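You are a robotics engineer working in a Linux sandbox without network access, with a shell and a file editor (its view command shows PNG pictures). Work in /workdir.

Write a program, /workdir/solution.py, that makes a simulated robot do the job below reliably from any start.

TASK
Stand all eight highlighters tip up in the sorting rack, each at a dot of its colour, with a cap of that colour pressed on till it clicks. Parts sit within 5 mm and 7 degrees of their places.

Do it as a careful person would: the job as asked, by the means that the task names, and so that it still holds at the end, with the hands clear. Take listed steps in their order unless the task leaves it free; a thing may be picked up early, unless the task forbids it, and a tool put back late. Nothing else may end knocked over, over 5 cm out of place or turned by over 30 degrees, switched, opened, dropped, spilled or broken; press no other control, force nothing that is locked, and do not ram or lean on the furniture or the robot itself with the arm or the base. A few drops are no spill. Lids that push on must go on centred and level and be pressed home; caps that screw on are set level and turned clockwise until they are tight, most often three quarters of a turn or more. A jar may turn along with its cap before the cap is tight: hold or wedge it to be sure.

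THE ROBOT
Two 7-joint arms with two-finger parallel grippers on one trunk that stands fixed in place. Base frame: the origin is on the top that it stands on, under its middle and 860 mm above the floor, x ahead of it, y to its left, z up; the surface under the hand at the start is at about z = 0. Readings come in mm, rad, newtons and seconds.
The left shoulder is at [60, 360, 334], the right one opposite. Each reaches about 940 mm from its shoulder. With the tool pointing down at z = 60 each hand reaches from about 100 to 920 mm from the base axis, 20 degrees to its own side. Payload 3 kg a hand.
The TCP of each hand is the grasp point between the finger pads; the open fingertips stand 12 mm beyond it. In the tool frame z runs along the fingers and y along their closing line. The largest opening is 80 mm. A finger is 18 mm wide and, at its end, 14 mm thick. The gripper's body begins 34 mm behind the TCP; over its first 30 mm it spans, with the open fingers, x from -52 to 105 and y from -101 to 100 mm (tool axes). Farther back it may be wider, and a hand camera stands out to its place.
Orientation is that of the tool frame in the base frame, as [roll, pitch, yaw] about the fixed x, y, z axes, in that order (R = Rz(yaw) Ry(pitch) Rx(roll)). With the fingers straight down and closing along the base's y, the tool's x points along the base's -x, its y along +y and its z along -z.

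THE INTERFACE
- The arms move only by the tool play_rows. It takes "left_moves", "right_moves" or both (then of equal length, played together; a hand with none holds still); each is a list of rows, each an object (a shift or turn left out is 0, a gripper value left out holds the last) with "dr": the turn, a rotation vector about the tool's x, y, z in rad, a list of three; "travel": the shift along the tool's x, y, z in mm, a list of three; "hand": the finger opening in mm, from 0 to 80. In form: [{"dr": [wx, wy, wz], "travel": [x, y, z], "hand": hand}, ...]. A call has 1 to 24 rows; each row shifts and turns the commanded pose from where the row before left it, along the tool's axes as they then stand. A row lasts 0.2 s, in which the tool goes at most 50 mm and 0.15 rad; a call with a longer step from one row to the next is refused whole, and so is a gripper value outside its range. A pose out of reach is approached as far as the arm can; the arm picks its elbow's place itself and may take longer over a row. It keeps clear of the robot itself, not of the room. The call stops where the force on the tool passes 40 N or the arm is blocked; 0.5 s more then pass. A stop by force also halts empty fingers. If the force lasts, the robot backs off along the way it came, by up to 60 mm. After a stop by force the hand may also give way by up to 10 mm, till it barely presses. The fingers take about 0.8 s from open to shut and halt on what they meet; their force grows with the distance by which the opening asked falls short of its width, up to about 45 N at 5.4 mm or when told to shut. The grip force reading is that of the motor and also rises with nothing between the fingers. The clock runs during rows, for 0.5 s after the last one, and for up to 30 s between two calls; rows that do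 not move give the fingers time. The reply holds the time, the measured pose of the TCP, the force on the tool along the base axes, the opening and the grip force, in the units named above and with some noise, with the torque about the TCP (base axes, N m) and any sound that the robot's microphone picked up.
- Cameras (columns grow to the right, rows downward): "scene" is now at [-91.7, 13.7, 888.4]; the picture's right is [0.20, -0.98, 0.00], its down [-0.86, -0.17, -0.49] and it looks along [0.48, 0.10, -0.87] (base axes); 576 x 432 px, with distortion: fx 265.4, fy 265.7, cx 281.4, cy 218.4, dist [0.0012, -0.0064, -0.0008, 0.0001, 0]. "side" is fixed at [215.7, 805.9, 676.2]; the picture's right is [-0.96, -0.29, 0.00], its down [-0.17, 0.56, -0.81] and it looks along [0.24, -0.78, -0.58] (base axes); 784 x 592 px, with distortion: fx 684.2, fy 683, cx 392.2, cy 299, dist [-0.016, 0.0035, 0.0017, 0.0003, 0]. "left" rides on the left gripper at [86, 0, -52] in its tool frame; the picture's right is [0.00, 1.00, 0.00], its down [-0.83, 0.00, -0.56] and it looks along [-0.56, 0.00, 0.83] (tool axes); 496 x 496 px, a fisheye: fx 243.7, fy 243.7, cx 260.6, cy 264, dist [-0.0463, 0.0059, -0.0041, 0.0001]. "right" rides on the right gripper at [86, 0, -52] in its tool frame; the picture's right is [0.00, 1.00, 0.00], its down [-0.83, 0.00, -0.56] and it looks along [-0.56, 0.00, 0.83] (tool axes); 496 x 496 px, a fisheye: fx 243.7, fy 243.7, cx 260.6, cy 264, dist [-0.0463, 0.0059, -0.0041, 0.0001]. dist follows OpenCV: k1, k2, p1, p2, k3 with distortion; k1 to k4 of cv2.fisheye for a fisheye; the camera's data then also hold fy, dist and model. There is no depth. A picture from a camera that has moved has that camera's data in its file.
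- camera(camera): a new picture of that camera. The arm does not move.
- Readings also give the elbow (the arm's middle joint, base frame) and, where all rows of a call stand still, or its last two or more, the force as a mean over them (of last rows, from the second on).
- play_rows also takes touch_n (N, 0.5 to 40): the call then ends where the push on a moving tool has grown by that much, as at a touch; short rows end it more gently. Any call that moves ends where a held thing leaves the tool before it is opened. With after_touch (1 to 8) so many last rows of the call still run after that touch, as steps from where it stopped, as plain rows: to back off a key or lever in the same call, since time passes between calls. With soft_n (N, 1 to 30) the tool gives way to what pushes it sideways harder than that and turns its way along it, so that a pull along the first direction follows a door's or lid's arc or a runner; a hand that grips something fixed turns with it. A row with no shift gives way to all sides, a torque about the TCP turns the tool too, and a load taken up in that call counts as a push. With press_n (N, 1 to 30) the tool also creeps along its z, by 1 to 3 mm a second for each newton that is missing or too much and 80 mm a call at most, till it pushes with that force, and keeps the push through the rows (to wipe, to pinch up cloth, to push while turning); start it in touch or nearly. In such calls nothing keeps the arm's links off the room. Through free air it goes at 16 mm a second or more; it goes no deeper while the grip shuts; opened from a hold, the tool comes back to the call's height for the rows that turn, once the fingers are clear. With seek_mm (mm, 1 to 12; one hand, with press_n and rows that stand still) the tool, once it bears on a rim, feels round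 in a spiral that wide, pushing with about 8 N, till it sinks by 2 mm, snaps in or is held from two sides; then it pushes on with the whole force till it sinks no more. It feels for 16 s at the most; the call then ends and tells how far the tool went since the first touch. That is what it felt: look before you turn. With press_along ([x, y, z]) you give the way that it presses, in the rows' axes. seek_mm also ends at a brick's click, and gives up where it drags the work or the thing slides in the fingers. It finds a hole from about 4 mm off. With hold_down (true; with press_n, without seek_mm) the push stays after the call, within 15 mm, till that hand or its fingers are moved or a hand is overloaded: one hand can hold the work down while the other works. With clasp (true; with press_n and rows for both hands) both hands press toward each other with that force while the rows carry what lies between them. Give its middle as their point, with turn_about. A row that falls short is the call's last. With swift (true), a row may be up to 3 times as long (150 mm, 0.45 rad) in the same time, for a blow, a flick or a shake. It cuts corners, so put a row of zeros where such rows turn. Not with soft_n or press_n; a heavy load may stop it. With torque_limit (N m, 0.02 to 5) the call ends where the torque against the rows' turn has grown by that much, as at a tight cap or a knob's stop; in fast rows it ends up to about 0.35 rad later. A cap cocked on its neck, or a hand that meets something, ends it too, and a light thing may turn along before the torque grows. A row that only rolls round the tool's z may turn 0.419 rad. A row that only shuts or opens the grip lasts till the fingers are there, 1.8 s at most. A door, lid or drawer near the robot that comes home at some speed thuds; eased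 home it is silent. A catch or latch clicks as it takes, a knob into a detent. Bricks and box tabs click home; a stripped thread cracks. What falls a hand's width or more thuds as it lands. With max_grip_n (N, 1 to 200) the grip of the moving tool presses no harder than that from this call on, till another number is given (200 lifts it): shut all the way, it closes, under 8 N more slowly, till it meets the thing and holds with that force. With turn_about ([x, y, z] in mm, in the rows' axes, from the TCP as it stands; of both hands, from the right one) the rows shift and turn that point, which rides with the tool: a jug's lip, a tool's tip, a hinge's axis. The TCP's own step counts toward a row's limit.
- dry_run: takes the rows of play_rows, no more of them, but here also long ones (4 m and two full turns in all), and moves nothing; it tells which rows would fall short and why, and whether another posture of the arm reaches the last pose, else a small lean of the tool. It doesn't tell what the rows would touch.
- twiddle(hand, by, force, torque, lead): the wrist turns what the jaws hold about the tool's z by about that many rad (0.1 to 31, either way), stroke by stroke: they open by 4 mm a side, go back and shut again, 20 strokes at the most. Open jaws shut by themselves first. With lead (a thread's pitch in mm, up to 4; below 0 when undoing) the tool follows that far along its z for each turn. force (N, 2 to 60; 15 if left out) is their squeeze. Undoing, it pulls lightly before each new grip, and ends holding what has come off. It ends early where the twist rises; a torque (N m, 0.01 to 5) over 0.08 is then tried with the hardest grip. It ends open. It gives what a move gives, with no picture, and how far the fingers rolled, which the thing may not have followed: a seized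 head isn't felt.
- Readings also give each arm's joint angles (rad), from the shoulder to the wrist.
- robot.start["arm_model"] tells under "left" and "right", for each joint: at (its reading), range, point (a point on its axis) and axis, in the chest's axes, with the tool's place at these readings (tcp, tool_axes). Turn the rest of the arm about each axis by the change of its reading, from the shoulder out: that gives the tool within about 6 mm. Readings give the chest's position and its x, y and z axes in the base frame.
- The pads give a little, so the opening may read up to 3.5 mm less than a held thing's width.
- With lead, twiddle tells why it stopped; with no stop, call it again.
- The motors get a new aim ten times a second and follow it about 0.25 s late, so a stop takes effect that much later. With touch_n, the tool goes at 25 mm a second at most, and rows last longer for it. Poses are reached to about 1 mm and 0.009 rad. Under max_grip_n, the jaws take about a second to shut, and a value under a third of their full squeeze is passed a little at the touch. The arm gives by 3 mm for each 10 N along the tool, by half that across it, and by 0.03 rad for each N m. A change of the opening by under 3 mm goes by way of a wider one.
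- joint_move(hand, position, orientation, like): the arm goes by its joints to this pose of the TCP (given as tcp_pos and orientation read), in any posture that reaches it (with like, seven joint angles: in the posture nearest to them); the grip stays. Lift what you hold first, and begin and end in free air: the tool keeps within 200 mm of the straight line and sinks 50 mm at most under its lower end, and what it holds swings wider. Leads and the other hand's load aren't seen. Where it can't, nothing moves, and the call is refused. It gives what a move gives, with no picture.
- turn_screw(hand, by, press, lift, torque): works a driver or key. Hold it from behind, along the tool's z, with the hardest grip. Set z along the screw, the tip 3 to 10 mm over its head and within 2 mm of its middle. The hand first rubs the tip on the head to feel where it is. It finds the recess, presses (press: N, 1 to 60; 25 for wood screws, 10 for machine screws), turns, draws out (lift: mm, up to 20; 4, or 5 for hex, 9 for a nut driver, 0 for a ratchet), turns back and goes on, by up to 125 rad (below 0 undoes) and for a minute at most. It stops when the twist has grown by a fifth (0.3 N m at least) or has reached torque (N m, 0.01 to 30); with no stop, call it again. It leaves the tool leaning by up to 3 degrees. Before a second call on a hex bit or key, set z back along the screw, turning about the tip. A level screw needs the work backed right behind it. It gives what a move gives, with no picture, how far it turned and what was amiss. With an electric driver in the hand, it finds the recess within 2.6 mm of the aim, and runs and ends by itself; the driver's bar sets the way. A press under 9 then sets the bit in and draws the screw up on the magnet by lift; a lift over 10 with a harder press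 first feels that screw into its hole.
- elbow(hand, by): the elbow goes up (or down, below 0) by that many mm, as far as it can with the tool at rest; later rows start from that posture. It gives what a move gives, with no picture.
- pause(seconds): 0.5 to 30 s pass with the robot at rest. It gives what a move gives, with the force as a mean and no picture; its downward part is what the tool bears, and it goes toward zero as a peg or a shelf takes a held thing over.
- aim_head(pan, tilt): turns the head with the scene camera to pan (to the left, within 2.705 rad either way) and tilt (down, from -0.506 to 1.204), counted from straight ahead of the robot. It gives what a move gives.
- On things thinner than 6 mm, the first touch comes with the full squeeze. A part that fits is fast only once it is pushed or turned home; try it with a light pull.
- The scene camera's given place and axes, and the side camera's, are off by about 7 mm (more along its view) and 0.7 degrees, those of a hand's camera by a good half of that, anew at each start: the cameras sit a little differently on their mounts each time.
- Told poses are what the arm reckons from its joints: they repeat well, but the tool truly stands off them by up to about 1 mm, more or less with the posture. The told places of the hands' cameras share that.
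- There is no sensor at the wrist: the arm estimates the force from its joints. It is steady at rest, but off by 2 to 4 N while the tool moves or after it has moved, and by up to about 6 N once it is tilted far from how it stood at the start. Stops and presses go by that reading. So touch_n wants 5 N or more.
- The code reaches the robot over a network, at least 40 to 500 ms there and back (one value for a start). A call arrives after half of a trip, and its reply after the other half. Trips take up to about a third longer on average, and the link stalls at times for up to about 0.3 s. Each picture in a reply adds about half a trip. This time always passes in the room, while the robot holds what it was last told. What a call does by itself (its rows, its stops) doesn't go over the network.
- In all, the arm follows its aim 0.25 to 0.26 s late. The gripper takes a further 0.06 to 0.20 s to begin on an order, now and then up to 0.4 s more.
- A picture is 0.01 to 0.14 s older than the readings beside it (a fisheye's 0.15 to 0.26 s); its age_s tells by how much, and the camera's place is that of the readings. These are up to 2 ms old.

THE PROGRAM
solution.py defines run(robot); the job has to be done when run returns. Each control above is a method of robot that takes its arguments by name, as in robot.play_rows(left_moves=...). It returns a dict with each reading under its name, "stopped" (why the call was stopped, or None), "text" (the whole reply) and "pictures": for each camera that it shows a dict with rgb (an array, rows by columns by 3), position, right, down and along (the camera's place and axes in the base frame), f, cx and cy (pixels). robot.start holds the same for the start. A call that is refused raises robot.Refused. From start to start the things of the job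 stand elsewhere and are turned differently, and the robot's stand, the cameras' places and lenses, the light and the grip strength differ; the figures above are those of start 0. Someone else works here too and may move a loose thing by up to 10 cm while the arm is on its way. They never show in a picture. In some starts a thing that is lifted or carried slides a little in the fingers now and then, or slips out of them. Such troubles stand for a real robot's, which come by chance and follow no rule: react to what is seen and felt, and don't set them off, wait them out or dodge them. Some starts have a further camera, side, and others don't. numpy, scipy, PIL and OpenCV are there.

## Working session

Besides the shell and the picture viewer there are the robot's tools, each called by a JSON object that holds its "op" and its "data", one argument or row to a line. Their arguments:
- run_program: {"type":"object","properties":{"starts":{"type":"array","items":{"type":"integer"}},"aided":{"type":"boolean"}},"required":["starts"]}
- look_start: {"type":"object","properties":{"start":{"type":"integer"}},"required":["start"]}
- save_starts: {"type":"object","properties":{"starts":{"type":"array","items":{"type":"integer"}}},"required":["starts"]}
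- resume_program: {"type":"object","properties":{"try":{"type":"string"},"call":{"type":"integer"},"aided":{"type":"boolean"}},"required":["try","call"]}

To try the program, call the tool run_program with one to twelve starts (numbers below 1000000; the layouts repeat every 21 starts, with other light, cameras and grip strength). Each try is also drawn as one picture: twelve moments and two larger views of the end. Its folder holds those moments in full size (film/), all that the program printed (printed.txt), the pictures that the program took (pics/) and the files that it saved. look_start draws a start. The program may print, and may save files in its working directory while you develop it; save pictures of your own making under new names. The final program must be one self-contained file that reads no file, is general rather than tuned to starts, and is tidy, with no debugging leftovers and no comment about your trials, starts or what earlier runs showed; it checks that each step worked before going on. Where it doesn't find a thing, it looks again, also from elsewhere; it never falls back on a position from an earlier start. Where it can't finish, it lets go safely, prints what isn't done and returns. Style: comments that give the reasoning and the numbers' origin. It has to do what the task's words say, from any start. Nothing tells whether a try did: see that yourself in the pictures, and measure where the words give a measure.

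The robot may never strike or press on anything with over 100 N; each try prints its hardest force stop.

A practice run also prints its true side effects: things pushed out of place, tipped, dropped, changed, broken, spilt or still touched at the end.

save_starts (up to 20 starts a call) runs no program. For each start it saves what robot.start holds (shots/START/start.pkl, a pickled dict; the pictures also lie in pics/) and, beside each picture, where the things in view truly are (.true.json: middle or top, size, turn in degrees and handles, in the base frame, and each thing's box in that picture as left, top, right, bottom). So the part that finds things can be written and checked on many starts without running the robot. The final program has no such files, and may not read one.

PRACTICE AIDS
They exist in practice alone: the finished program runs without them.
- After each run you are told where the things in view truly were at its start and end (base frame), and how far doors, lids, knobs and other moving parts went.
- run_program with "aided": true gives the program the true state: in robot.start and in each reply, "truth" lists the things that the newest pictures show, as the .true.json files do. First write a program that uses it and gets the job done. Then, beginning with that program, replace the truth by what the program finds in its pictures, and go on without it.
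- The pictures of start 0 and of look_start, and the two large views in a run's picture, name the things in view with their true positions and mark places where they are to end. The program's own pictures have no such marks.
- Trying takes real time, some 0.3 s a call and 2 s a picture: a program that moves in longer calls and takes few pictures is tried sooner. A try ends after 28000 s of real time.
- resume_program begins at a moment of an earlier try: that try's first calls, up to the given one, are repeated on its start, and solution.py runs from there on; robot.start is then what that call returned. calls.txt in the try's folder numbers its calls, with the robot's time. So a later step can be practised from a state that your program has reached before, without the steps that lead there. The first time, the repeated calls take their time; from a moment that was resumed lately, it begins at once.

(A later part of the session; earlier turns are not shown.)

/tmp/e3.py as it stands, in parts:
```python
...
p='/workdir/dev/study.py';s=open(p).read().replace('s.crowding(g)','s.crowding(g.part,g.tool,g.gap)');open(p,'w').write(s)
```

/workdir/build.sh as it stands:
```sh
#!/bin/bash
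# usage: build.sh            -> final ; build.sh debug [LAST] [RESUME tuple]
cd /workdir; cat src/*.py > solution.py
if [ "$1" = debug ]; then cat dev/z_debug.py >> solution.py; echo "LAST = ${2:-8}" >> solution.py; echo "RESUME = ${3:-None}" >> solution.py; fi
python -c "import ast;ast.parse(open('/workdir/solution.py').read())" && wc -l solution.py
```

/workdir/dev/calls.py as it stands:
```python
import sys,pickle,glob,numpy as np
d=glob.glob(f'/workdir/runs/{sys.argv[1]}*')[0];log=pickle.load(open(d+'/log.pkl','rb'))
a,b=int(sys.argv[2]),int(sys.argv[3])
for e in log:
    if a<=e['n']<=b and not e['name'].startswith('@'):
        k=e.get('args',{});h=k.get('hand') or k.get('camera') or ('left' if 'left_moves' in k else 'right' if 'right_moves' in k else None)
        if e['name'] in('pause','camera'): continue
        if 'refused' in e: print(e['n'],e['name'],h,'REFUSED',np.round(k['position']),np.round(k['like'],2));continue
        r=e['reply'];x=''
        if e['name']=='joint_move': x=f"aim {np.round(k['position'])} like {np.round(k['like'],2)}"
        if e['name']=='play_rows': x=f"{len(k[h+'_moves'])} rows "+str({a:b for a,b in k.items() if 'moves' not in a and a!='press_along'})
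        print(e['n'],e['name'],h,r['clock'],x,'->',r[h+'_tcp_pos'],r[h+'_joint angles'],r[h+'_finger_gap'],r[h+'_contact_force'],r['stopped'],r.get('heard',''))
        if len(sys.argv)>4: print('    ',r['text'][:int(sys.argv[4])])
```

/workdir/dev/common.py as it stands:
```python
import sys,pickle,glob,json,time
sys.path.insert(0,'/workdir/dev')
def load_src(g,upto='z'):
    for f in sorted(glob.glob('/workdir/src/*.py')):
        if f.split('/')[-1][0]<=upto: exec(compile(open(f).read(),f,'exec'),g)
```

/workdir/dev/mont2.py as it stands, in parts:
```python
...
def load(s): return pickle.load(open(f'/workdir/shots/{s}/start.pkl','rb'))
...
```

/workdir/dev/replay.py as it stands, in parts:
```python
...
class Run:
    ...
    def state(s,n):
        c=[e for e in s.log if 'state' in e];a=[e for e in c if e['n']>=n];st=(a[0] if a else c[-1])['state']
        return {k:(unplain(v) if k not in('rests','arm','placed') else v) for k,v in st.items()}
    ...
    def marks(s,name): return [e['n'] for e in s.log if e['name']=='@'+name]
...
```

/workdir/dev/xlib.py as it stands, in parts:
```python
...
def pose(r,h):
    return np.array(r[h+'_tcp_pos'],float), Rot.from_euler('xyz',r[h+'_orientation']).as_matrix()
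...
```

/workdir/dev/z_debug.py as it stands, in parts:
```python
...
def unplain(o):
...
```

```bash
cd /workdir && cat > dev/t51.py <<'E'
from replay import *
for d in sorted(glob.glob('/workdir/runs/01[3-9]_*')+glob.glob('/workdir/runs/02*')):
    try: R=Run(d.split('/workdir/')[1])
    except Exception as e: continue
    n=int(d.split('start')[-1])%21
    T=json.load(open(f'/workdir/shots/{n}/pics/000_scene.true.json'));T=T if isinstance(T,list) else T['things'];C=np.array([t['centre'] for t in T])
    m=R.marks('pick')
    if not m: continue
    try: st=R.state(m[0])
    except Exception: continue
    off=[np.linalg.norm(C-p.middle,axis=1).min() for p in st['parts']]
    racks=np.array([unplain(e['state']['rack']).pose.p for e in R.log if e['name']=='@pick'])
    print(d.split('/')[-1],len(off),np.sort(off)[-2:],'rack wander',np.abs(racks-racks[0]).max().round(1),'thuds',sum(e.get('reply',{}).get('heard')=='thud' for e in R.log))
E
python dev/t51.py
```

```text
015_start13 14 [3.37 4.38] rack wander 1.5 thuds 0
017_start27 0 [] rack wander 0.8 thuds 0
017_start32 14 [2.48 2.94] rack wander 1.8 thuds 0
017_start43 15 [2.43 2.88] rack wander 0.6 thuds 0
017_start73 14 [2.81 2.82] rack wander 1.3 thuds 0
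018_start1051 9 [2.28 2.48] rack wander 1.6 thuds 0
018_start2111 14 [2.38 2.54] rack wander 1.4 thuds 0
018_start3155 15 [3.16 5.  ] rack wander 1.0 thuds 0
018_start4217 15 [3.54 4.88] rack wander 1.2 thuds 0
019_start10502 15 [2.69 3.28] rack wander 0.8 thuds 0
019_start21003 15 [2.72 3.06] rack wander 1.0 thuds 0
019_start31504 15 [3.3  3.54] rack wander 0.6 thuds 0
019_start42007 15 [4.17 4.44] rack wander 4.4 thuds 0
019_start52508 12 [2.81 3.23] rack wander 2.2 thuds 0
019_start63009 0 [] rack wander 1.1 thuds 0
019_start73512 15 [2.66 2.94] rack wander 1.1 thuds 0
019_start84013 14 [2.56 3.03] rack wander 2.0 thuds 0
020_start14 12 [2.81 3.36] rack wander 1.1 thuds 2
020_start15 14 [2.63 2.91] rack wander 1.3 thuds 3
020_start16 15 [3.17 3.36] rack wander 1.7 thuds 1
020_start18 15 [2.39 2.96] rack wander 6.7 thuds 3
020_start19 8 [2.01 2.93] rack wander 1.3 thuds 2
020_start20 15 [2.96 3.01] rack wander 1.6 thuds 4
021_start10 0 [] rack wander 0.0 thuds 0
021_start14 12 [2.96 3.23] rack wander 0.0 thuds 0
022_start10 0 [] rack wander 3.1 thuds 0
022_start14 12 [2.64 3.06] rack wander 0.7 thuds 0
```

```bash
cd /workdir && sed -i "s/try: st=R.state(m\[0\])/try: st={'parts':unplain(next(e for e in R.log if e['name']=='@pick')['state']['parts'])}/" dev/t51.py && python dev/t51.py | awk '{print $1,$2,$3,$4,$5}' | paste - - ; grep -c "does not lie\|not in the fingers\|not where" runs/01[89]*/printed.txt | paste - - - -
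```

```text
015_start13 16 [3.14 3.37] rack	017_start27 16 [2.84 5.12] rack
017_start32 16 [2.94 3.19] rack	017_start43 16 [2.99 3.16] rack
017_start73 16 [2.81 2.82] rack	018_start1051 16 [2.89 3.06] rack
018_start2111 16 [2.66 2.76] rack	018_start3155 16 [3.03 3.16] rack
018_start4217 16 [3.54 4.88] rack	019_start10502 16 [2.69 3.28] rack
019_start21003 16 [3.21 3.36] rack	019_start31504 16 [3.3 3.54] rack
019_start42007 16 [4.17 4.44] rack	019_start52508 16 [2.87 3.38] rack
019_start63009 16 [2.79 3.02] rack	019_start73512 16 [2.78 2.94] rack
019_start84013 16 [3.03 3.9 ]	020_start14 16 [2.45 2.78] rack
020_start15 16 [2.85 2.91] rack	020_start16 16 [3.17 3.36] rack
020_start18 16 [2.37 2.96] rack	020_start19 16 [3.2 3.22] rack
020_start20 16 [2.13 2.96] rack	021_start10 16 [3.03 4.39] rack
021_start14 16 [2.73 2.96] rack	022_start10 16 [3.28 4.73] rack
022_start14 16 [2.64 2.76] rack	
runs/018_start1051/printed.txt:0	runs/018_start2111/printed.txt:0	runs/018_start3155/printed.txt:0	runs/018_start4217/printed.txt:0
runs/019_start10502/printed.txt:1	runs/019_start21003/printed.txt:0	runs/019_start31504/printed.txt:0	runs/019_start42007/printed.txt:0
runs/019_start52508/printed.txt:0	runs/019_start63009/printed.txt:0	runs/019_start73512/printed.txt:0	runs/019_start84013/printed.txt:0
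```

```bash
cd /workdir && ./build.sh debug && cat dev/z_faults.py >> solution.py && echo "SEED = 7; NFAULTS = 4; KINDS = ['lift', 'carry', 'carry', 'wait', 'entry', 'entry', 'move', 'rack']" >> solution.py
```

```text
1765 solution.py
```

{"op": "run_program", "data": {
  "starts": [106,111,116,118,121,108],
  "aided": true
}}

```text
start 106: the program ran to its end; ended at 917 s after 496 calls; force stops 0; side effects: none; picture: runs/023_start106/film.png
truly, at the start (base frame, mm): highlighter middle [488.0, 78.0, 7.0], turned -173.0 degrees; highlighter middle [306.0, 214.0, 7.0], turned 1.0 degrees; highlighter middle [274.0, 97.0, 7.0], turned 177.0 degrees; highlighter middle [389.0, 280.0, 7.0], turned -180.0 degrees; highlighter middle [554.0, 275.0, 7.0], turned 87.0 degrees; highlighter middle [215.0, 266.0, 7.0], turned -11.0 degrees; highlighter middle [336.0, 46.0, 7.0], turned -98.0 degrees; highlighter middle [484.0, 211.0, 7.0], turned 180.0 degrees; highlighter cap middle [428.0, 151.0, 8.0], turned -170.0 degrees; highlighter cap middle [207.0, 42.0, 8.0], turned 4.0 degrees; highlighter cap middle [256.0, 358.0, 8.0], turned -90.0 degrees; highlighter cap middle [350.0, 190.0, 8.0], turned 3.0 degrees; highlighter cap middle [443.0, 261.0, 8.0], turned -180.0 degrees; highlighter cap middle [490.0, 325.0, 8.0], turned 172.0 degrees; highlighter cap middle [333.0, 320.0, 8.0], turned -5.0 degrees; highlighter cap middle [445.0, 341.0, 8.0], turned -177.0 degrees
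truly, at the end (base frame, mm): highlighter middle [481.0, -15.0, 72.0], turned -57.0 degrees; highlighter middle [481.0, -185.0, 72.0], turned -14.0 degrees; highlighter middle [481.0, -151.0, 72.0], turned -91.0 degrees; highlighter middle [480.0, -117.0, 72.0], turned -1.0 degrees; highlighter middle [480.0, -83.0, 72.0], turned -91.0 degrees; highlighter middle [481.0, -49.0, 72.0], turned 5.0 degrees; highlighter middle [480.0, -219.0, 72.0], turned -7.0 degrees; highlighter middle [480.0, 20.0, 72.0], turned -6.0 degrees; highlighter cap middle [478.0, -219.0, 128.0], turned -93.0 degrees; highlighter cap middle [478.0, -185.0, 128.0], turned -92.0 degrees; highlighter cap middle [480.0, 17.0, 128.0], turned 3.0 degrees; highlighter cap middle [478.0, -118.0, 128.0], turned -70.0 degrees; highlighter cap middle [478.0, -83.0, 128.0], turned -91.0 degrees; highlighter cap middle [481.0, -51.0, 128.0], turned 18.0 degrees; highlighter cap middle [479.0, -16.0, 128.0], turned -52.0 degrees; highlighter cap middle [478.0, -151.0, 128.0], turned -91.0 degrees
.4] rack [479.9, -100.0] 90.1
[40 68s] cal True left [82.0, -0.8, -43.2] [-0.2, 0.2, -0.0] rack [481.2, -99.7] 90.1
[40 68s] search ['rp', 'yp', 'gp', 'pp', 'rc', 'yc', 'gc', 'pc']
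[49 81s] surveyed 16 parts
faults {15: 'wait', 8: 'entry', 11: 'entry', 1: 'entry'}
[49 81s] purple pen r [336, 46] h85 l0.17 g24
[70 120s] purple cap l [427, 151] h26 l0.08 g34
[85 151s] *** DROP entry 1.0 purple cap [479.4, -211.1, 178.3]
    odd: []
Hole 1: (injected) the thing left the hand
[87 154s] recover
[99 177s] inspect [0] [2]
[99 177s] press loose cap
[112 199s] yellow pen r [307, 215] h85 l0.17 g24
[132 234s] yellow cap r [210, 43] h26 l0.17 g34
[153 273s] red pen r [274, 97] h85 l0.17 g24
[173 309s] red cap l [443, 343] h18 l0.3 g34
[193 350s] green pen r [390, 281] h85 l0.17 g24
[214 391s] green cap r [353, 190] h26 l0.17 g34
   held d[0.1, 0.0, -0.1] a0.0 sh0.59 gap19.5 err[-1.4, 2.2, -0.3]
[235 429s] yellow pen l [555, 275] h85 l0.17 g24
[251 459s] *** DROP entry 1.0 yellow pen [481.9, -73.4, 144.5]
    odd: []
Hole 5: (injected) the thing left the hand
[253 462s] recover
[265 479s] inspect [4] [1]
[265 479s] yellow cap l [441, 260] h18 l0.17 g34
[284 519s] purple pen l [488, 78] h20 l0.0 g24
[294 535s] lay down purple pen
[301 550s] green pen r [215, 267] h103 l0.3 g24
[313 573s] lay down green pen
[320 589s] green pen r [300, 166] h85 l0.17 g24
[339 622s] green cap l [489, 325] h26 l0.17 g34
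   held d[-0.8, 0.2, -0.1] a0.5 sh0.56 gap19.2 err[-1.3, 2.9, -0.1]
[354 652s] *** DROP entry 0.6 green cap [515.1, 8.6, 182.1]
  heard 355 thud
    odd: []
Hole 6: (injected) the thing left the hand
[356 655s] recover
[364 667s] inspect [5] [1]
[364 667s] green cap l [693, -46] h26 l0.17 g34
   held d[1.3, -0.4, 7.5] a3.8 sh0.86 gap15.0 err[-0.5, -0.6, 2.6]
[384 703s] purple pen r [375, 209] h85 l0.17 g24
[405 744s] purple cap r [335, 319] h26 l0.17 g34
[426 780s] red pen l [484, 212] h85 l0.17 g24
   foot [0.2, -0.2, 42.5] F [-0.4, -1.4, 1.0]  stopped in row 10 (left hand): the force on the tool changed
   foot [0.4, -1.9, 43.2] F [-0.5, -2.8, 0.2]  stopped in row 7 (left hand): the force on the tool changed 
[451 825s] red cap r [255, 356] h12 l0.3 g34 B
[463 847s] lay down red cap
[464 852s] *** DROP wait red cap [310.3, 290.2, 141.2]
    odd: []
Hole 8: (injected) the thing left the hand
[466 855s] recover
[471 864s] red cap r [340, 211] h26 l0.08 g34
[494 910s] inspect [0, 1, 2, 3, 4, 5, 6, 7] [2, 2, 2, 2, 2, 2, 2, 2]
All eight highlighters stand capped in the rack.

start 111: the program ran to its end; ended at 1079 s after 548 calls; force stops 1, the hardest at 40 N; side effects: none; picture: runs/023_start111/film.png
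truly, at the start (base frame, mm): highlighter middle [424.0, 106.0, 7.0], turned 176.0 degrees; highlighter middle [233.0, 166.0, 7.0], turned 3.0 degrees; highlighter middle [307.0, 66.0, 7.0], turned -179.0 degrees; highlighter middle [341.0, 283.0, 7.0], turned 177.0 degrees; highlighter middle [497.0, 304.0, 7.0], turned 91.0 degrees; highlighter middle [170.0, 253.0, 7.0], turned -6.0 degrees; highlighter middle [254.0, 17.0, 7.0], turned -89.0 degrees; highlighter middle [419.0, 220.0, 7.0], turned -180.0 degrees; highlighter cap middle [379.0, 189.0, 8.0], turned 179.0 degrees; highlighter cap middle [142.0, -9.0, 8.0], turned 6.0 degrees; highlighter cap middle [271.0, 325.0, 8.0], turned -86.0 degrees; highlighter cap middle [298.0, 195.0, 8.0], turned 1.0 degrees; highlighter cap middle [388.0, 282.0, 8.0], turned -176.0 degrees; highlighter cap middle [438.0, 337.0, 8.0], turned 177.0 degrees; highlighter cap middle [211.0, 287.0, 8.0], turned 4.0 degrees; highlighter cap middle [380.0, 350.0, 8.0], turned -177.0 degrees
truly, at the end (base frame, mm): highlighter middle [430.0, -220.0, 72.0], turned -90.0 degrees; highlighter middle [430.0, -185.0, 72.0], turned 37.0 degrees; highlighter middle [431.0, -151.0, 72.0], turned -91.0 degrees; highlighter middle [429.0, -49.0, 72.0], turned -8.0 degrees; highlighter middle [431.0, -83.0, 72.0], turned -90.0 degrees; highlighter middle [431.0, -117.0, 72.0], turned -7.0 degrees; highlighter middle [430.0, -14.0, 72.0], turned 28.0 degrees; highlighter middle [431.0, 19.0, 72.0], turned -5.0 degrees; highlighter cap middle [428.0, -220.0, 128.0], turned -92.0 degrees; highlighter cap middle [429.0, -83.0, 128.0], turned -93.0 degrees; highlighter cap middle [429.0, 19.0, 128.0], turned -94.0 degrees; highlighter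 cap middle [428.0, -117.0, 128.0], turned -91.0 degrees; highlighter cap middle [428.0, -186.0, 128.0], turned -52.0 degrees; highlighter cap middle [427.0, -48.0, 128.0], turned -112.0 degrees; highlighter cap middle [430.0, -17.0, 128.0], turned -8.0 degrees; highlighter cap middle [428.0, -151.0, 128.0], turned -94.0 degrees
odd: []
Hole 2: (injected) the thing left the hand
[109 208s] recover
[117 222s] inspect [1] [0]
[117 222s] search ['yp']
[138 259s] yellow pen r [384, -135] h105.0 l0.42 g40 k0.7853981633974483
[148 280s] lay down yellow pen
[155 297s] yellow pen r [215, 160] h85 l0.17 g24
[174 337s] yellow cap r [386, 282] h42 l0.0 g34 B
[184 356s] lay down yellow cap
[191 371s] yellow cap r [326, 138] h26 l0.17 g34
  stopped 198 play_rows stopped in row 1 (right hand): the force on the tool passed its limit at 40 N (the readings are from after the stop); the commanded pose is now the me
   held d[-1.4, -0.4, 5.2] a5.9 sh0.81 gap14.7 err[-0.3, 1.8, 1.9]
[211 411s] red pen r [307, 66] h85 l0.17 g24
[231 450s] red cap r [377, 350] h18 l0.08 g29
[252 493s] *** MOVED record green pen [169.3, 252.6] [159.5, 235.7]
[252 493s] *** MOVED record green pen [340.7, 284.3] [308.5, 298.7]
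[252 493s] green pen r [160, 236] h85 l0.3 g24
[273 532s] search ['gp']
[279 541s] green cap r [300, 196] h26 l0.17 g34
[289 560s] *** RACK record [-10.9, -93.6, 0.0]
Hole 4: too few of the rack's dots were seen in their places
[296 571s] recover
[311 601s] inspect [3] [2]
[311 601s] yellow pen l [497, 305] h85 l0.3 g24
[332 647s] yellow cap l [144, -10] h24 l-0.3 g47 k0.5 B
   held d[-1.9, 1.0, 0.5] a3.9 sh0.76 gap19.3 err[0.3, 2.0, -0.9]
[343 666s] lay down yellow cap
[351 683s] yellow cap r [315, 165] h26 l0.17 g34
   standing capped pen [1.0, -0.4, 151.9] sh0.53
[372 731s] green pen r [341, 285] h85 l0.17 g24
[393 773s] green cap l [437, 337] h26 l0.17 g34
[404 794s] *** RACK record [43.0, 59.6, 0.0]
   held d[0.1, 0.1, 0.0] a0.0 sh0.52 gap19.3 err[-0.6, 2.7, -0.4]
Hole 6: the rack is not where it was
[407 802s] recover
   held d[0.6, 0.1, 0.1] a0.3 sh0.56 gap19.3 err[-0.3, 2.9, 0.5]
[420 825s] purple pen r [254, 17] h85 l0.08 g24
[441 865s] purple cap r [213, 287] h24 l0.3 g47 k0.5
   held d[-5.5, -0.5, 3.6] a1.1 sh0.73 gap15.0 err[-0.4, 1.6, 2.5]
[452 884s] lay down purple cap
[459 899s] purple cap r [315, 183] h26 l0.17 g34
   held d[-0.7, 0.2, 0.9] a4.7 sh0.75 gap14.7 err[-1.0, 0.9, 0.7]
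[478 935s] red pen l [419, 220] h85 l0.17 g24
  REFUSED 490 joint_move it found no way there; nothing moved
[500 979s] red cap r [271, 323] h24 l0.3 g34 B
[512 1003s] lay down red cap
[520 1022s] red cap l [315, 180] h26 l0.3 g34
  REFUSED 534 joint_move it found no way there; nothing moved
[547 1075s] inspect [0, 1, 2, 3, 4, 5, 6, 7] [2, 2, 2, 2, 2, 2, 2, 2]
All eight highlighters stand capped in the rack.

start 116: the program ran to its end; ended at 1329 s after 653 calls; force stops 0; side effects: none; picture: runs/023_start116/film.png
truly, at the start (base frame, mm): highlighter middle [402.0, 25.0, 7.0], turned -134.0 degrees; highlighter middle [184.0, -28.0, 7.0], turned 45.0 degrees; highlighter middle [304.0, -106.0, 7.0], turned -141.0 degrees; highlighter middle [199.0, 69.0, 7.0], turned -135.0 degrees; highlighter middle [276.0, 207.0, 7.0], turned 142.0 degrees; highlighter middle [108.0, -83.0, 7.0], turned 46.0 degrees; highlighter middle [344.0, -196.0, 7.0], turned -45.0 degrees; highlighter middle [297.0, 113.0, 7.0], turned -129.0 degrees; highlighter cap middle [309.0, 44.0, 8.0], turned -131.0 degrees; highlighter cap middle [233.0, -219.0, 8.0], turned 48.0 degrees; highlighter cap middle [119.0, 78.0, 8.0], turned -48.0 degrees; highlighter cap middle [236.0, -22.0, 8.0], turned 48.0 degrees; highlighter cap middle [223.0, 108.0, 8.0], turned -125.0 degrees; highlighter cap middle [209.0, 180.0, 8.0], turned -131.0 degrees; highlighter cap middle [125.0, -32.0, 8.0], turned 48.0 degrees; highlighter cap middle [171.0, 163.0, 8.0], turned -126.0 degrees
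truly, at the end (base frame, mm): highlighter middle [601.0, -205.0, 72.0], turned -45.0 degrees; highlighter middle [577.0, -180.0, 72.0], turned 73.0 degrees; highlighter middle [34.0, -11.0, 7.0], turned -144.0 degrees; highlighter middle [481.0, -84.0, 72.0], turned 32.0 degrees; highlighter middle [504.0, -109.0, 72.0], turned -24.0 degrees; highlighter middle [529.0, -133.0, 72.0], turned 81.0 degrees; highlighter middle [456.0, -61.0, 72.0], turned 48.0 degrees; highlighter middle [553.0, -157.0, 72.0], turned -141.0 degrees; highlighter cap middle [599.0, -206.0, 128.0], turned -46.0 degrees; highlighter cap middle [503.0, -107.0, 128.0], turned -162.0 degrees; highlighter cap middle [119.0, 78.0, 8.0], turned -48.0 degrees; highlighter cap middle [527.0, -133.0, 128.0], turned -90.0 degrees; highlighter cap middle [575.0, -182.0, 128.0], turned -50.0 degrees; highlighter cap middle [479.0, -86.0, 128.0], turned -45.0 degrees; highlighter cap middle [-82.0, -89.0, 7.0], turned -180.0 degrees; highlighter cap middle [551.0, -158.0, 128.0], turned -46.0 degrees
 7: no free way was found for the left arm
[587 1088s] recover
On the way to a viewpoint: no free way was found for the left arm
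[588 1094s] purple cap l [-80, -89] h12 l0.3 g71 k-0.9 B
Hole 7: no free way was found for the left arm
[590 1104s] recover
On the way to a viewpoint: no free way was found for the left arm
[591 1110s] purple cap l [-80, -89] h42 l0.42 g47 k-0.5 B
Hole 7: no free way was found for the left arm
[593 1120s] recover
On the way to a viewpoint: no free way was found for the left arm
[594 1127s] purple cap l [-80, -89] h24 l0.42 g34 B
Hole 7: no free way was found for the left arm
[596 1138s] recover
On the way to a viewpoint: no free way was found for the left arm
[597 1144s] purple cap l [-80, -89] h12 l0.3 g47 k-0.5 B
Hole 7: no free way was found for the left arm
[599 1154s] recover
On the way to a viewpoint: no free way was found for the left arm
[600 1160s] purple cap l [-80, -89] h12 l0.3 g71 k-0.9 B
Hole 7: no free way was found for the left arm
[602 1170s] recover
On the way to a viewpoint: no free way was found for the left arm
[603 1176s] purple cap l [-80, -89] h42 l0.42 g47 k-0.5 B
Hole 7: no free way was found for the left arm
[605 1186s] recover
On the way to a viewpoint: no free way was found for the left arm
[606 1193s] purple cap l [-80, -89] h24 l0.42 g34 B
Hole 7: no free way was found for the left arm
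[608 1204s] recover
On the way to a viewpoint: no free way was found for the left arm
[609 1210s] purple cap l [-80, -89] h12 l0.3 g47 k-0.5 B
Hole 7: no free way was found for the left arm
[611 1220s] recover
On the way to a viewpoint: no free way was found for the left arm
[612 1228s] purple cap l [-80, -89] h12 l0.3 g71 k-0.9 B
Hole 7: no free way was found for the left arm
[614 1238s] recover
On the way to a viewpoint: no free way was found for the left arm
[615 1245s] purple cap l [-80, -89] h42 l0.42 g47 k-0.5 B
Hole 7: no free way was found for the left arm
[617 1255s] recover
On the way to a viewpoint: no free way was found for the left arm
[618 1262s] purple cap l [-80, -89] h24 l0.42 g34 B
Hole 7: no free way was found for the left arm
[620 1273s] recover
[620 1273s] red pen l [302, -103] h85 l0.08 g24
Hole 8: the red pen does not lie as it was seen before
[624 1282s] recover
[631 1294s] inspect [7] [0]
[631 1294s] search ['rp']
Hole 8: no red pen was found
[649 1319s] recover
[652 1326s] inspect [0, 1, 2, 3, 4, 5, 6, 7] [2, 2, 2, 2, 2, 2, 1, 0]
Not done: hole 7 (purple) has no cap, hole 8 (red) has no pen.

start 118: the program ran to its end; ended at 1071 s after 533 calls; force stops 0; side effects: none; picture: runs/023_start118/film.png
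truly, at the start (base frame, mm): highlighter middle [416.0, 89.0, 7.0], turned 178.0 degrees; highlighter middle [261.0, 200.0, 7.0], turned 0.0 degrees; highlighter middle [204.0, 86.0, 7.0], turned 179.0 degrees; highlighter middle [332.0, 291.0, 7.0], turned -178.0 degrees; highlighter middle [490.0, 290.0, 7.0], turned 90.0 degrees; highlighter middle [155.0, 239.0, 7.0], turned -7.0 degrees; highlighter middle [298.0, 39.0, 7.0], turned -87.0 degrees; highlighter middle [426.0, 207.0, 7.0], turned -176.0 degrees; highlighter cap middle [368.0, 170.0, 8.0], turned -178.0 degrees; highlighter cap middle [160.0, 30.0, 8.0], turned 3.0 degrees; highlighter cap middle [179.0, 347.0, 8.0], turned -88.0 degrees; highlighter cap middle [296.0, 200.0, 8.0], turned 5.0 degrees; highlighter cap middle [380.0, 270.0, 8.0], turned -177.0 degrees; highlighter cap middle [425.0, 318.0, 8.0], turned 176.0 degrees; highlighter cap middle [242.0, 307.0, 8.0], turned 6.0 degrees; highlighter cap middle [377.0, 334.0, 8.0], turned -173.0 degrees
truly, at the end (base frame, mm): highlighter middle [431.0, -219.0, 72.0], turned -88.0 degrees; highlighter middle [430.0, -186.0, 72.0], turned -8.0 degrees; highlighter middle [431.0, 20.0, 72.0], turned -109.0 degrees; highlighter middle [430.0, -49.0, 72.0], turned -121.0 degrees; highlighter middle [430.0, -82.0, 72.0], turned -92.0 degrees; highlighter middle [429.0, -116.0, 72.0], turned -4.0 degrees; highlighter middle [430.0, -15.0, 72.0], turned 41.0 degrees; highlighter middle [431.0, -150.0, 72.0], turned -3.0 degrees; highlighter cap middle [429.0, -219.0, 128.0], turned -90.0 degrees; highlighter cap middle [428.0, -185.0, 128.0], turned -92.0 degrees; highlighter cap middle [429.0, 19.0, 128.0], turned -63.0 degrees; highlighter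 cap middle [428.0, -118.0, 128.0], turned -32.0 degrees; highlighter cap middle [427.0, -82.0, 128.0], turned -93.0 degrees; highlighter cap middle [428.0, -49.0, 128.0], turned -93.0 degrees; highlighter cap middle [428.0, -16.0, 128.0], turned -52.0 degrees; highlighter cap middle [429.0, -150.0, 128.0], turned -92.0 degrees
70 135s] *** DROP entry 1.0 purple pen [430.4, -210.7, 145.9]
    odd: []
Hole 1: (injected) the thing left the hand
[72 139s] recover
[86 165s] inspect [0] [1]
[86 165s] purple cap r [366, 170] h26 l0.17 g34
[108 214s] yellow pen r [260, 200] h85 l0.17 g24
[128 254s] yellow cap r [162, 29] h26 l0.17 g34
[149 296s] red pen l [426, 207] h85 l0.17 g24
  REFUSED 162 joint_move it found no way there; nothing moved
   foot [-0.1, -0.5, 42.6] F [0.1, 2.9, 4.0]  stopped in row 10 (left hand): the force on the tool changed
   foot [0.5, -1.6, 43.1] F [-0.6, 2.7, 3.2]  stopped in row 7 (left hand): the force on the tool changed 
   foot [-1.1, 0.3, 42.5] F [0.8, 0.8, 3.1]  stopped in row 9 (left hand): the force on the tool changed 
[178 353s] red cap r [376, 333] h26 l0.08 g34
[200 401s] green pen r [155, 238] h85 l0.3 g24
[221 442s] green cap r [299, 200] h26 l0.17 g34
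[241 482s] yellow pen l [491, 290] h85 l0.3 g24
[260 524s] yellow cap r [378, 270] h26 l0.17 g34
   standing pen [-1.3, 2.1, 136.6] sh0.58
[282 571s] green pen r [332, 291] h85 l0.17 g24
[294 595s] *** DROP carry green pen [338.8, 223.8, 129.4]
    odd: []
Hole 6: (injected) the thing left the hand
[296 598s] recover
[301 607s] green pen r [302, 170] h85 l0.17 g24
   standing pen [-1.1, 2.4, 136.5] sh0.57
[321 645s] green cap l [422, 318] h26 l0.17 g34
   held d[-1.5, 0.2, -0.5] a0.8 sh0.60 gap19.2 err[-2.3, 2.7, -0.8]
[342 694s] purple pen r [298, 39] h85 l0.17 g24
[358 728s] *** DROP entry 1.0 purple pen [425.3, -7.8, 144.1]
    odd: []
Hole 7: (injected) the thing left the hand
[360 732s] recover
[372 749s] inspect [6] [1]
[372 749s] purple cap r [244, 306] h24 l0.3 g47 k0.5
[382 768s] lay down purple cap
[389 782s] purple cap r [316, 210] h26 l0.17 g34
[409 820s] red pen r [204, 86] h64 l0.0 g24 B
[419 840s] lay down red pen
[426 856s] red pen l [317, 212] h85 l0.3 g24
[439 881s] *** DROP lift red pen [340.0, 212.6, 145.6]
  heard 440 thud
    odd: []
Hole 8: (injected) the thing left the hand
[441 886s] recover
[447 897s] red pen l [286, 213] h85 l0.3 g24
[468 939s] red cap r [179, 344] h5 l0.42 g34 B
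   held d[-1.0, 0.8, 5.9] a37.0 sh0.79 gap17.5 err[-0.2, 2.6, -0.4]
[480 963s] lay down red cap
[488 982s] red cap r [291, 200] h24 l0.0 g34 B
[498 1001s] lay down red cap
[505 1014s] red cap l [315, 210] h26 l0.3 g34
  REFUSED 519 joint_move it found no way there; nothing moved
[532 1067s] inspect [0, 1, 2, 3, 4, 5, 6, 7] [2, 2, 2, 2, 2, 2, 2, 2]
All eight highlighters stand capped in the rack.

start 121: the program ran to its end; ended at 859 s after 454 calls; force stops 0; side effects: none; picture: runs/023_start121/film.png
truly, at the start (base frame, mm): highlighter middle [461.0, 19.0, 7.0], turned 178.0 degrees; highlighter middle [309.0, 138.0, 7.0], turned 0.0 degrees; highlighter middle [313.0, 46.0, 7.0], turned -176.0 degrees; highlighter middle [367.0, 258.0, 7.0], turned -156.0 degrees; highlighter middle [538.0, 236.0, 7.0], turned 90.0 degrees; highlighter middle [233.0, 173.0, 7.0], turned 2.0 degrees; highlighter middle [319.0, -32.0, 7.0], turned -89.0 degrees; highlighter middle [471.0, 176.0, 7.0], turned 174.0 degrees; highlighter cap middle [415.0, 101.0, 8.0], turned -179.0 degrees; highlighter cap middle [209.0, -32.0, 8.0], turned 3.0 degrees; highlighter cap middle [265.0, 304.0, 8.0], turned -83.0 degrees; highlighter cap middle [368.0, 160.0, 8.0], turned 27.0 degrees; highlighter cap middle [428.0, 217.0, 8.0], turned -177.0 degrees; highlighter cap middle [487.0, 293.0, 8.0], turned -175.0 degrees; highlighter cap middle [275.0, 238.0, 8.0], turned 4.0 degrees; highlighter cap middle [444.0, 309.0, 8.0], turned 177.0 degrees
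truly, at the end (base frame, mm): highlighter middle [481.0, -269.0, 72.0], turned -91.0 degrees; highlighter middle [481.0, -235.0, 72.0], turned -6.0 degrees; highlighter middle [480.0, -30.0, 72.0], turned 115.0 degrees; highlighter middle [481.0, -99.0, 72.0], turned -11.0 degrees; highlighter middle [481.0, -133.0, 72.0], turned -90.0 degrees; highlighter middle [480.0, -167.0, 72.0], turned 10.0 degrees; highlighter middle [481.0, -65.0, 72.0], turned -6.0 degrees; highlighter middle [480.0, -201.0, 72.0], turned -10.0 degrees; highlighter cap middle [479.0, -269.0, 128.0], turned -90.0 degrees; highlighter cap middle [478.0, -235.0, 128.0], turned -92.0 degrees; highlighter cap middle [480.0, -32.0, 128.0], turned 3.0 degrees; highlighter cap middle [478.0, -167.0, 128.0], turned -91.0 degrees; highlighter cap middle [479.0, -133.0, 128.0], turned -89.0 degrees; highlighter cap middle [478.0, -99.0, 128.0], turned -92.0 degrees; highlighter cap middle [483.0, -65.0, 128.0], turned 79.0 degrees; highlighter cap middle [478.0, -201.0, 128.0], turned -94.0 degrees
[7 9s] rack found
[22 39s] cal True right [89.7, -1.2, -54.6] [0.2, 0.1, 0.2] rack [480.1, -149.6] 90.0
[39 69s] cal True left [82.7, -0.9, -49.8] [-0.4, 0.0, 0.2] rack [480.3, -150.0] 90.0
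[39 69s] search ['rp', 'yp', 'gp', 'pp', 'rc', 'yc', 'gc', 'pc']
[48 83s] surveyed 16 parts
faults {8: 'lift', 7: 'move', 13: 'carry', 6: 'rack'}
[48 83s] purple pen r [461, 19] h85 l0.3 g19
[70 123s] purple cap r [413, 101] h26 l0.17 g34
[91 164s] yellow pen r [309, 138] h85 l0.17 g24
[111 201s] yellow cap l [211, -32] h26 l0.17 g34
  REFUSED 124 joint_move it found no way there; nothing moved
[134 249s] red pen l [471, 177] h85 l0.17 g24
[153 287s] red cap l [442, 311] h18 l0.08 g34
[172 326s] green pen r [233, 174] h85 l0.17 g24
[183 346s] *** RACK record [-15.9, -28.4, 0.0]
Hole 4: the rack is not where it was
[187 352s] recover
[203 380s] inspect [3] [1]
[203 380s] *** MOVED record green cap [369.8, 160.8] [390.4, 131.3]
[203 380s] *** MOVED record green cap [485.5, 293.4] [442.6, 276.5]
[203 380s] green cap r [390, 131] h26 l0.17 g34
Hole 4: the green cap does not lie as it was seen before
[207 388s] recover
[211 395s] green cap r [370, 161] h26 l0.17 g34
[230 430s] yellow pen l [538, 236] h85 l0.17 g24
[242 450s] *** DROP lift yellow pen [537.9, 256.9, 144.0]
  heard 243 thud
    odd: []
Hole 5: (injected) the thing left the hand
[244 454s] recover
[249 460s] yellow pen l [538, 219] h85 l0.17 g24
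[269 496s] yellow cap l [426, 216] h26 l0.17 g29
  REFUSED 280 joint_move it found no way there; nothing moved
[290 536s] green pen r [367, 259] h85 l0.17 g24
   standing pen [0.3, -0.4, 137.5] sh0.54
[312 580s] green cap l [485, 293] h26 l0.17 g34
[332 621s] purple pen l [319, -33] h85 l0.17 g24
[352 657s] purple cap r [277, 238] h26 l0.17 g34
[365 684s] *** DROP carry purple cap [281.3, 150.8, 135.9]
  heard 366 thud
    odd: []
Hole 7: (injected) the thing left the hand
[367 688s] recover
[372 696s] purple cap r [252, 65] h26 l0.17 g34
[391 737s] red pen r [315, 24] h85 l0.08 g24
[411 773s] red cap r [265, 301] h24 l0.0 g34 B
[422 792s] lay down red cap
[429 807s] red cap r [362, 164] h26 l0.17 g34
   held d[0.5, 0.3, 5.1] a0.8 sh0.85 gap15.0 err[0.9, 0.6, 2.5]
[452 853s] inspect [0, 1, 2, 3, 4, 5, 6, 7] [2, 2, 2, 2, 2, 2, 2, 2]
All eight highlighters stand capped in the rack.

start 108: the program ran to its end; ended at 837 s after 480 calls; force stops 1, the hardest at 40 N; side effects: none; picture: runs/023_start108/film.png
truly, at the start (base frame, mm): highlighter middle [483.0, 46.0, 7.0], turned -159.0 degrees; highlighter middle [312.0, 145.0, 7.0], turned 1.0 degrees; highlighter middle [321.0, 47.0, 7.0], turned 176.0 degrees; highlighter middle [381.0, 269.0, 7.0], turned -178.0 degrees; highlighter middle [530.0, 259.0, 7.0], turned 92.0 degrees; highlighter middle [231.0, 170.0, 7.0], turned 0.0 degrees; highlighter middle [310.0, -31.0, 7.0], turned -90.0 degrees; highlighter middle [483.0, 172.0, 7.0], turned 177.0 degrees; highlighter cap middle [407.0, 102.0, 8.0], turned -156.0 degrees; highlighter cap middle [213.0, -26.0, 8.0], turned 4.0 degrees; highlighter cap middle [307.0, 308.0, 8.0], turned -91.0 degrees; highlighter cap middle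 [345.0, 178.0, 8.0], turned 5.0 degrees; highlighter cap middle [420.0, 236.0, 8.0], turned -175.0 degrees; highlighter cap middle [490.0, 280.0, 8.0], turned -177.0 degrees; highlighter cap middle [270.0, 240.0, 8.0], turned 3.0 degrees; highlighter cap middle [450.0, 304.0, 8.0], turned -180.0 degrees
truly, at the end (base frame, mm): highlighter middle [481.0, -269.0, 72.0], turned 113.0 degrees; highlighter middle [481.0, -235.0, 72.0], turned 0.0 degrees; highlighter middle [481.0, -31.0, 72.0], turned -105.0 degrees; highlighter middle [480.0, -98.0, 72.0], turned -9.0 degrees; highlighter middle [480.0, -132.0, 72.0], turned -87.0 degrees; highlighter middle [480.0, -167.0, 72.0], turned -9.0 degrees; highlighter middle [480.0, -64.0, 72.0], turned 11.0 degrees; highlighter middle [481.0, -202.0, 72.0], turned 37.0 degrees; highlighter cap middle [479.0, -66.0, 128.0], turned -21.0 degrees; highlighter cap middle [478.0, -134.0, 128.0], turned -37.0 degrees; highlighter cap middle [479.0, -31.0, 128.0], turned -70.0 degrees; highlighter cap middle [480.0, -100.0, 128.0], turned 3.0 degrees; highlighter cap middle [479.0, -235.0, 128.0], turned -90.0 degrees; highlighter cap middle [478.0, -167.0, 128.0], turned -91.0 degrees; highlighter cap middle [479.0, -269.0, 128.0], turned -91.0 degrees; highlighter cap middle [478.0, -202.0, 128.0], turned -91.0 degrees
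, -16.6, 212.9]
  heard 60 thud
    odd: []
Hole 1: (injected) the thing left the hand
[61 99s] recover
[65 103s] purple pen l [445, 106] h85 l0.17 g24
[85 137s] purple cap r [273, 240] h26 l0.17 g34
[107 178s] yellow pen r [312, 146] h85 l0.17 g24
[122 202s] *** DROP entry 1.0 yellow pen [480.5, -226.7, 144.1]
    odd: []
Hole 2: (injected) the thing left the hand
[124 205s] recover
[136 222s] inspect [1] [1]
[136 222s] yellow cap l [419, 238] h26 l0.3 g29
  REFUSED 147 joint_move it found no way there; nothing moved
[157 260s] red pen l [462, 188] h85 l0.3 g24
[168 281s] *** DROP carry red pen [425.9, 120.6, 152.6]
  heard 169 thud
    odd: []
Hole 3: (injected) the thing left the hand
[170 284s] recover
[175 292s] red pen l [453, 85] h85 l0.17 g24
[195 327s] red cap l [448, 304] h26 l0.17 g29
[214 365s] green pen r [231, 172] h85 l0.17 g24
[236 403s] green cap l [488, 280] h26 l0.17 g34
   held d[-0.4, 0.1, -0.0] a0.3 sh0.57 gap19.4 err[-1.5, 2.7, -0.4]
[256 442s] yellow pen l [530, 259] h85 l0.17 g24
[276 477s] yellow cap l [216, -27] h5 l-0.3 g34 B
   held d[1.7, 1.0, -0.3] a3.6 sh0.88 gap18.7 err[0.2, 2.3, -1.0]
[286 494s] lay down yellow cap
[293 507s] yellow cap l [393, 114] h26 l0.17 g34
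   held d[-0.8, 0.2, 9.1] a8.8 sh0.58 gap15.0 err[0.8, 1.7, 2.1]
   standing pen [-1.1, 1.8, 136.7] sh0.56
[312 546s] green pen r [381, 270] h85 l0.17 g24
[333 586s] green cap r [342, 178] h12 l0.0 g47 k0.5
   held d[6.9, -0.0, 0.9] a6.8 sh0.76 gap15.0 err[0.1, 1.4, 2.8]
[343 602s] lay down green cap
  stopped 347 play_rows stopped in row 1 (right hand): the force on the tool passed its limit at 40 N (the readings are from after the stop); the commanded pose is now the me
[350 615s] green cap r [403, 137] h26 l0.17 g34
   held d[0.3, -0.1, 7.2] a2.2 sh0.80 gap15.0 err[0.4, 1.1, 2.4]
[369 648s] purple pen l [310, -31] h85 l0.17 g24
[390 685s] purple cap r [395, 191] h26 l0.17 g34
[411 724s] red pen r [320, 48] h85 l0.17 g24
[422 742s] *** DROP carry red pen [289.1, 31.5, 135.4]
    odd: []
Hole 8: (injected) the thing left the hand
[424 745s] recover
[429 751s] red pen r [335, 44] h85 l0.17 g24
   foot [-0.4, 1.2, 43.0] F [0.7, 1.7, 1.2]  stopped in row 10 (right hand): the force on the tool change
   foot [1.6, -1.1, 44.5] F [-0.6, 0.9, 0.9]  stopped in row 8 (right hand): the force on the tool changed
[453 790s] red cap r [306, 306] h26 l0.08 g34
[478 832s] inspect [0, 1, 2, 3, 4, 5, 6, 7] [2, 2, 2, 2, 2, 2, 2, 2]
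All eight highlighters stand capped in the rack.
```

```bash
cd /workdir && python dev/calls.py 023_start111 192 201 | cut -c1-330; echo; python dev/calls.py 023_start108 343 350 | cut -c1-330; echo; grep -v "recover\|On the way\|Hole 7: no free way" runs/023_start116/printed.txt | cut -c1-170 | sed -n 5,62p; python dev/events.py 023_start116 023_start111 023_start108| cut -c1-200
```

```text
192 play_rows right 374.1 2 rows {} -> [315.7, 122.9, 93.6] [0.855, 0.412, 0.218, 2.206, -0.143, 0.571, -2.744] 33.8 [1.8, 1.3, -1.9] None 
193 joint_move right 379.6 aim [324. 136. 115.] like [ 1.    0.35  0.07  2.29 -0.2   0.34  0.44] -> [323.6, 135.9, 114.6] [1.025, 0.351, 0.049, 2.293, -0.188, 0.339, 0.429] 33.8 [0.0, -0.5, -1.8] None 
196 play_rows right 383.2 3 rows {} -> [324.1, 135.9, 39.6] [1.061, 0.541, 0.002, 2.246, -0.232, 0.199, 0.482] 33.8 [0.0, 0.0, -1.2] None 
197 play_rows right 385.9 9 rows {'touch_n': 7} -> [323.8, 136.0, 15.2] [1.068, 0.607, -0.009, 2.227, -0.237, 0.143, 0.489] 33.8 [0.2, 0.1, 0.4] None 
198 play_rows right 387.1 2 rows {} -> [324.5, 136.4, 18.0] [1.061, 0.599, -0.003, 2.229, -0.236, 0.152, 0.483] 14.7 [-0.1, -1.1, 1.7] stopped in row 1 (right hand): the force on the tool passed its limit at 40 N (the readings are from after the stop); the commanded pose is now the measured one 
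199 play_rows right 389.2 6 rows {} -> [324.0, 135.8, 147.4] [0.99, 0.274, 0.087, 2.299, -0.162, 0.408, 0.412] 14.7 [0.5, -0.1, -1.5] None 

344 joint_move right 607.4 aim [388. 128.  94.] like [ 0.87  0.51  0.1   2.    0.02  0.73 -2.59] -> [388.0, 127.9, 94.7] [0.827, 0.515, 0.143, 2.0, -0.016, 0.726, -2.559] 15.0 [0.4, 2.5, -0.3] None 
345 play_rows right 608.6 3 rows {} -> [388.3, 128.5, 39.5] [0.826, 0.635, 0.143, 1.974, -0.044, 0.632, -2.555] 15.0 [-0.3, 1.5, 0.0] None 
346 play_rows right 611.1 9 rows {'touch_n': 7} -> [387.7, 128.3, 14.3] [0.827, 0.691, 0.14, 1.958, -0.058, 0.593, -2.548] 15.0 [0.5, 0.1, 0.2] None 
347 play_rows right 612.1 2 rows {} -> [387.5, 128.3, 13.7] [0.827, 0.693, 0.14, 1.958, -0.058, 0.592, -2.548] 29.9 [0.1, 0.0, 1.1] stopped in row 1 (right hand): the force on the tool passed its limit at 40 N (the readings are from after the stop); the commanded pose is now the measured one 
348 play_rows right 613.6 4 rows {} -> [387.1, 127.7, 93.7] [0.791, 0.517, 0.182, 2.004, -0.047, 0.724, -2.546] 29.9 [-0.5, 0.6, -0.2] None 

[51 77s] surveyed 16 parts
faults {9: 'wait', 10: 'move', 3: 'carry', 4: 'move'}
[51 77s] purple pen r [402, 25] h85 l0.17 g24
[74 114s] purple cap r [307, 44] h26 l0.08 g34
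[94 151s] yellow pen l [184, -27] h85 l0.3 g24
   rack [-2.5, -1.0] 13
[116 189s] yellow cap l [235, -218] h26 l0.17 g34
[127 207s] *** DROP carry yellow cap [373.0, -199.9, 131.7]
  heard 128 thud
    odd: []
Hole 2: (injected) the thing left the hand
[134 216s] yellow cap r [221, 107] h26 l0.08 g34
   rack [3.5, 0.7] 4
   foot [2.2, -0.5, 131.7] F [-1.4, -1.5, 2.5]  stopped in row 11 (right hand): the force on the tool change
Hole 2: the cap did not go over the nib
   foot [2.4, -0.3, 130.7] F [-0.1, -1.8, 2.5]  stopped in row 11 (right hand): the force on the tool change
Hole 2: the cap did not go over the nib
[161 264s] lay down yellow cap
[175 286s] inspect [1] [1]
[175 286s] yellow cap r [284, 45] h26 l0.17 g34
[195 318s] *** MOVED record red pen [304.1, -106.0] [388.0, -126.5]
[195 318s] *** MOVED record red pen [295.1, 113.1] [245.4, 39.3]
[195 318s] yellow cap r [484, -281] h24 l0.0 g34 B
[206 335s] lay down yellow cap
[214 350s] red pen l [388, -126] h85 l0.17 g24
Hole 3: the red pen does not lie as it was seen before
[226 371s] inspect [2] [0]
[226 371s] red pen r [309, 130] h85 l0.08 g24
   foot [-0.2, 0.5, 43.2] F [0.0, -0.6, 0.9]  stopped in row 10 (right hand): the force on the tool change
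   foot [1.5, -1.0, 44.8] F [-0.4, -0.8, 1.0]  stopped in row 7 (right hand): the force on the tool changed
   foot [-1.0, -0.7, 43.1] F [0.3, 0.5, 2.0]  stopped in row 7 (right hand): the force on the tool changed
[253 415s] red cap r [169, 162] h26 l0.08 g29
[274 451s] green pen l [108, -83] h85 l0.17 g24
[296 487s] green cap l [237, -20] h26 l0.17 g34
[315 524s] yellow pen r [275, 207] h85 l0.08 g24
   rack [1.9, 2.5] 12
   foot [-0.5, 0.2, 41.9] F [-0.5, -1.5, 1.6]  stopped in row 10 (right hand): the force on the tool change
   foot [2.1, -0.2, 43.5] F [-1.2, -1.3, 0.2]  stopped in row 6 (right hand): the force on the tool changed
[341 568s] yellow cap r [280, 88] h26 l0.17 g34
[353 589s] *** DROP wait yellow cap [349.9, -78.1, 187.9]
  heard 354 thud
    odd: [('cap', [354.0, -85.0, 24.0], 0)]
Hole 5: (injected) the thing left the hand
[362 602s] inspect [4] [1]
[362 602s] search ['yc']
[383 632s] yellow cap r [354, -82] h24.0 l0.42 g40 k5.497787143782138
[394 649s] lay down yellow cap
[401 662s] yellow cap r [282, -14] h26 l0.17 g34
   held d[1.1, 0.2, 0.4] a0.9 sh0.56 gap15.0 err[0.4, -0.4, -1.4]
  REFUSED 412 joint_move it found no way there; nothing moved
   held d[0.8, -0.0, -2.6] a3.9 sh0.59 gap15.0 err[2.7, -0.1, -2.8]
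   foot [-3.0, 1.6, 139.1] F [0.1, -1.3, -1.6]  stopped in row 7 (right hand): the force on the tool changed
Hole 5: the cap did not go over the nib
[434 714s] inspect [4] [2]
[434 714s] *** MOVED record green pen [198.8, 69.4] [223.7, 83.1]
[434 714s] green pen r [224, 83] h85 l0.17 g24
Hole 6: the green pen does not lie as it was seen before
[443 730s] green pen r [200, 69] h85 l0.3 g24
023_start116 128 play_rows moved  [ 344. -196.    7.] -> [ 289. -140.    7.]  None thud
023_start116 128 play_rows moved cap [ 376. -197.  125.] -> [ 485. -281.    7.] (was held) None thud
023_start116 211 play_rows moved  [297. 113.   6.] -> [310. 130.   7.]  None None
023_start116 211 play_rows moved cap [287.  87.  18.] -> [280.  86.   7.] (was held) None None
023_start116 250 play_rows moved  [ 552. -155.   77.] -> [ 552. -156.   72.] (was held) None None
023_start116 338 play_rows moved  [ 504. -109.   78.] -> [ 504. -109.   72.] (was held) None None
023_start116 354 play_rows moved cap [353. -84. 183.] -> [354. -85.  24.] (was held) None thud
023_start116 398 play_rows moved cap [284. -17.  25.] -> [280. -15.   9.] (was held) None None
023_start116 454 joint_move in hand  [-18.7  -1.3  14.3] -> [-19.4   1.3  14.6] at [450.  75. 153.] 1 None
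023_start116 492 play_rows moved  [ 301. -103.    7.] -> [ 82. -20.   7.]  None None
023_start116 492 play_rows moved cap [125. -32.   8.] -> [ 66. -18.   7.]  None None
023_start116 550 play_rows moved cap [ 66. -18.   7.] -> [-82. -89.   7.]  None None
023_start116 551 play_rows moved  [ 41. -21.   8.] -> [ 34. -11.   7.] (was held) stopped in row 4 (left hand): the held thing left the tool; the commanded pose is now the measured one None
023_start111 108 play_rows moved  [ 394. -134.  128.] -> [ 383. -134.   65.] (was held) None None
023_start111 152 play_rows moved  [211. 151.  52.] -> [215. 159.   7.] (was held) None None
023_start111 188 play_rows moved cap [329. 137.   9.] -> [325. 140.   7.] (was held) None None
023_start111 438 play_rows moved  [430. -14.  78.] -> [431. -15.  72.] (was held) None None
023_start108 60 play_rows moved  [475.  -7. 192.] -> [445. 105.   7.] (was held) None thud
023_start108 60 play_rows moved  [483. 172.   7.] -> [462. 188.   7.]  None thud
023_start108 60 play_rows moved cap [407. 102.   8.] -> [379. 184.   7.]  None thud
023_start108 123 play_rows moved  [ 480. -235.  122.] -> [ 480. -235.   72.] (was held) None None
023_start108 169 play_rows moved  [439. 101. 144.] -> [453.  84.   7.] (was held) None thud
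023_start108 290 play_rows moved cap [391. 118.  10.] -> [393. 112.   7.] (was held) None None
023_start108 340 play_rows moved cap [379. 184.   7.] -> [395. 192.   7.]  None None
023_start108 407 play_rows in hand cap [-1.8  0.9  7.8] -> [-1.6  2.3 11. ] at [478. -58. 131.] 1 stopped in row 22 (right hand): the force on the tool changed by as much as was asked; the commanded p
023_start108 423 play_rows moved  [309.  38. 124.] -> [335.  43.   7.] (was held) None None
```

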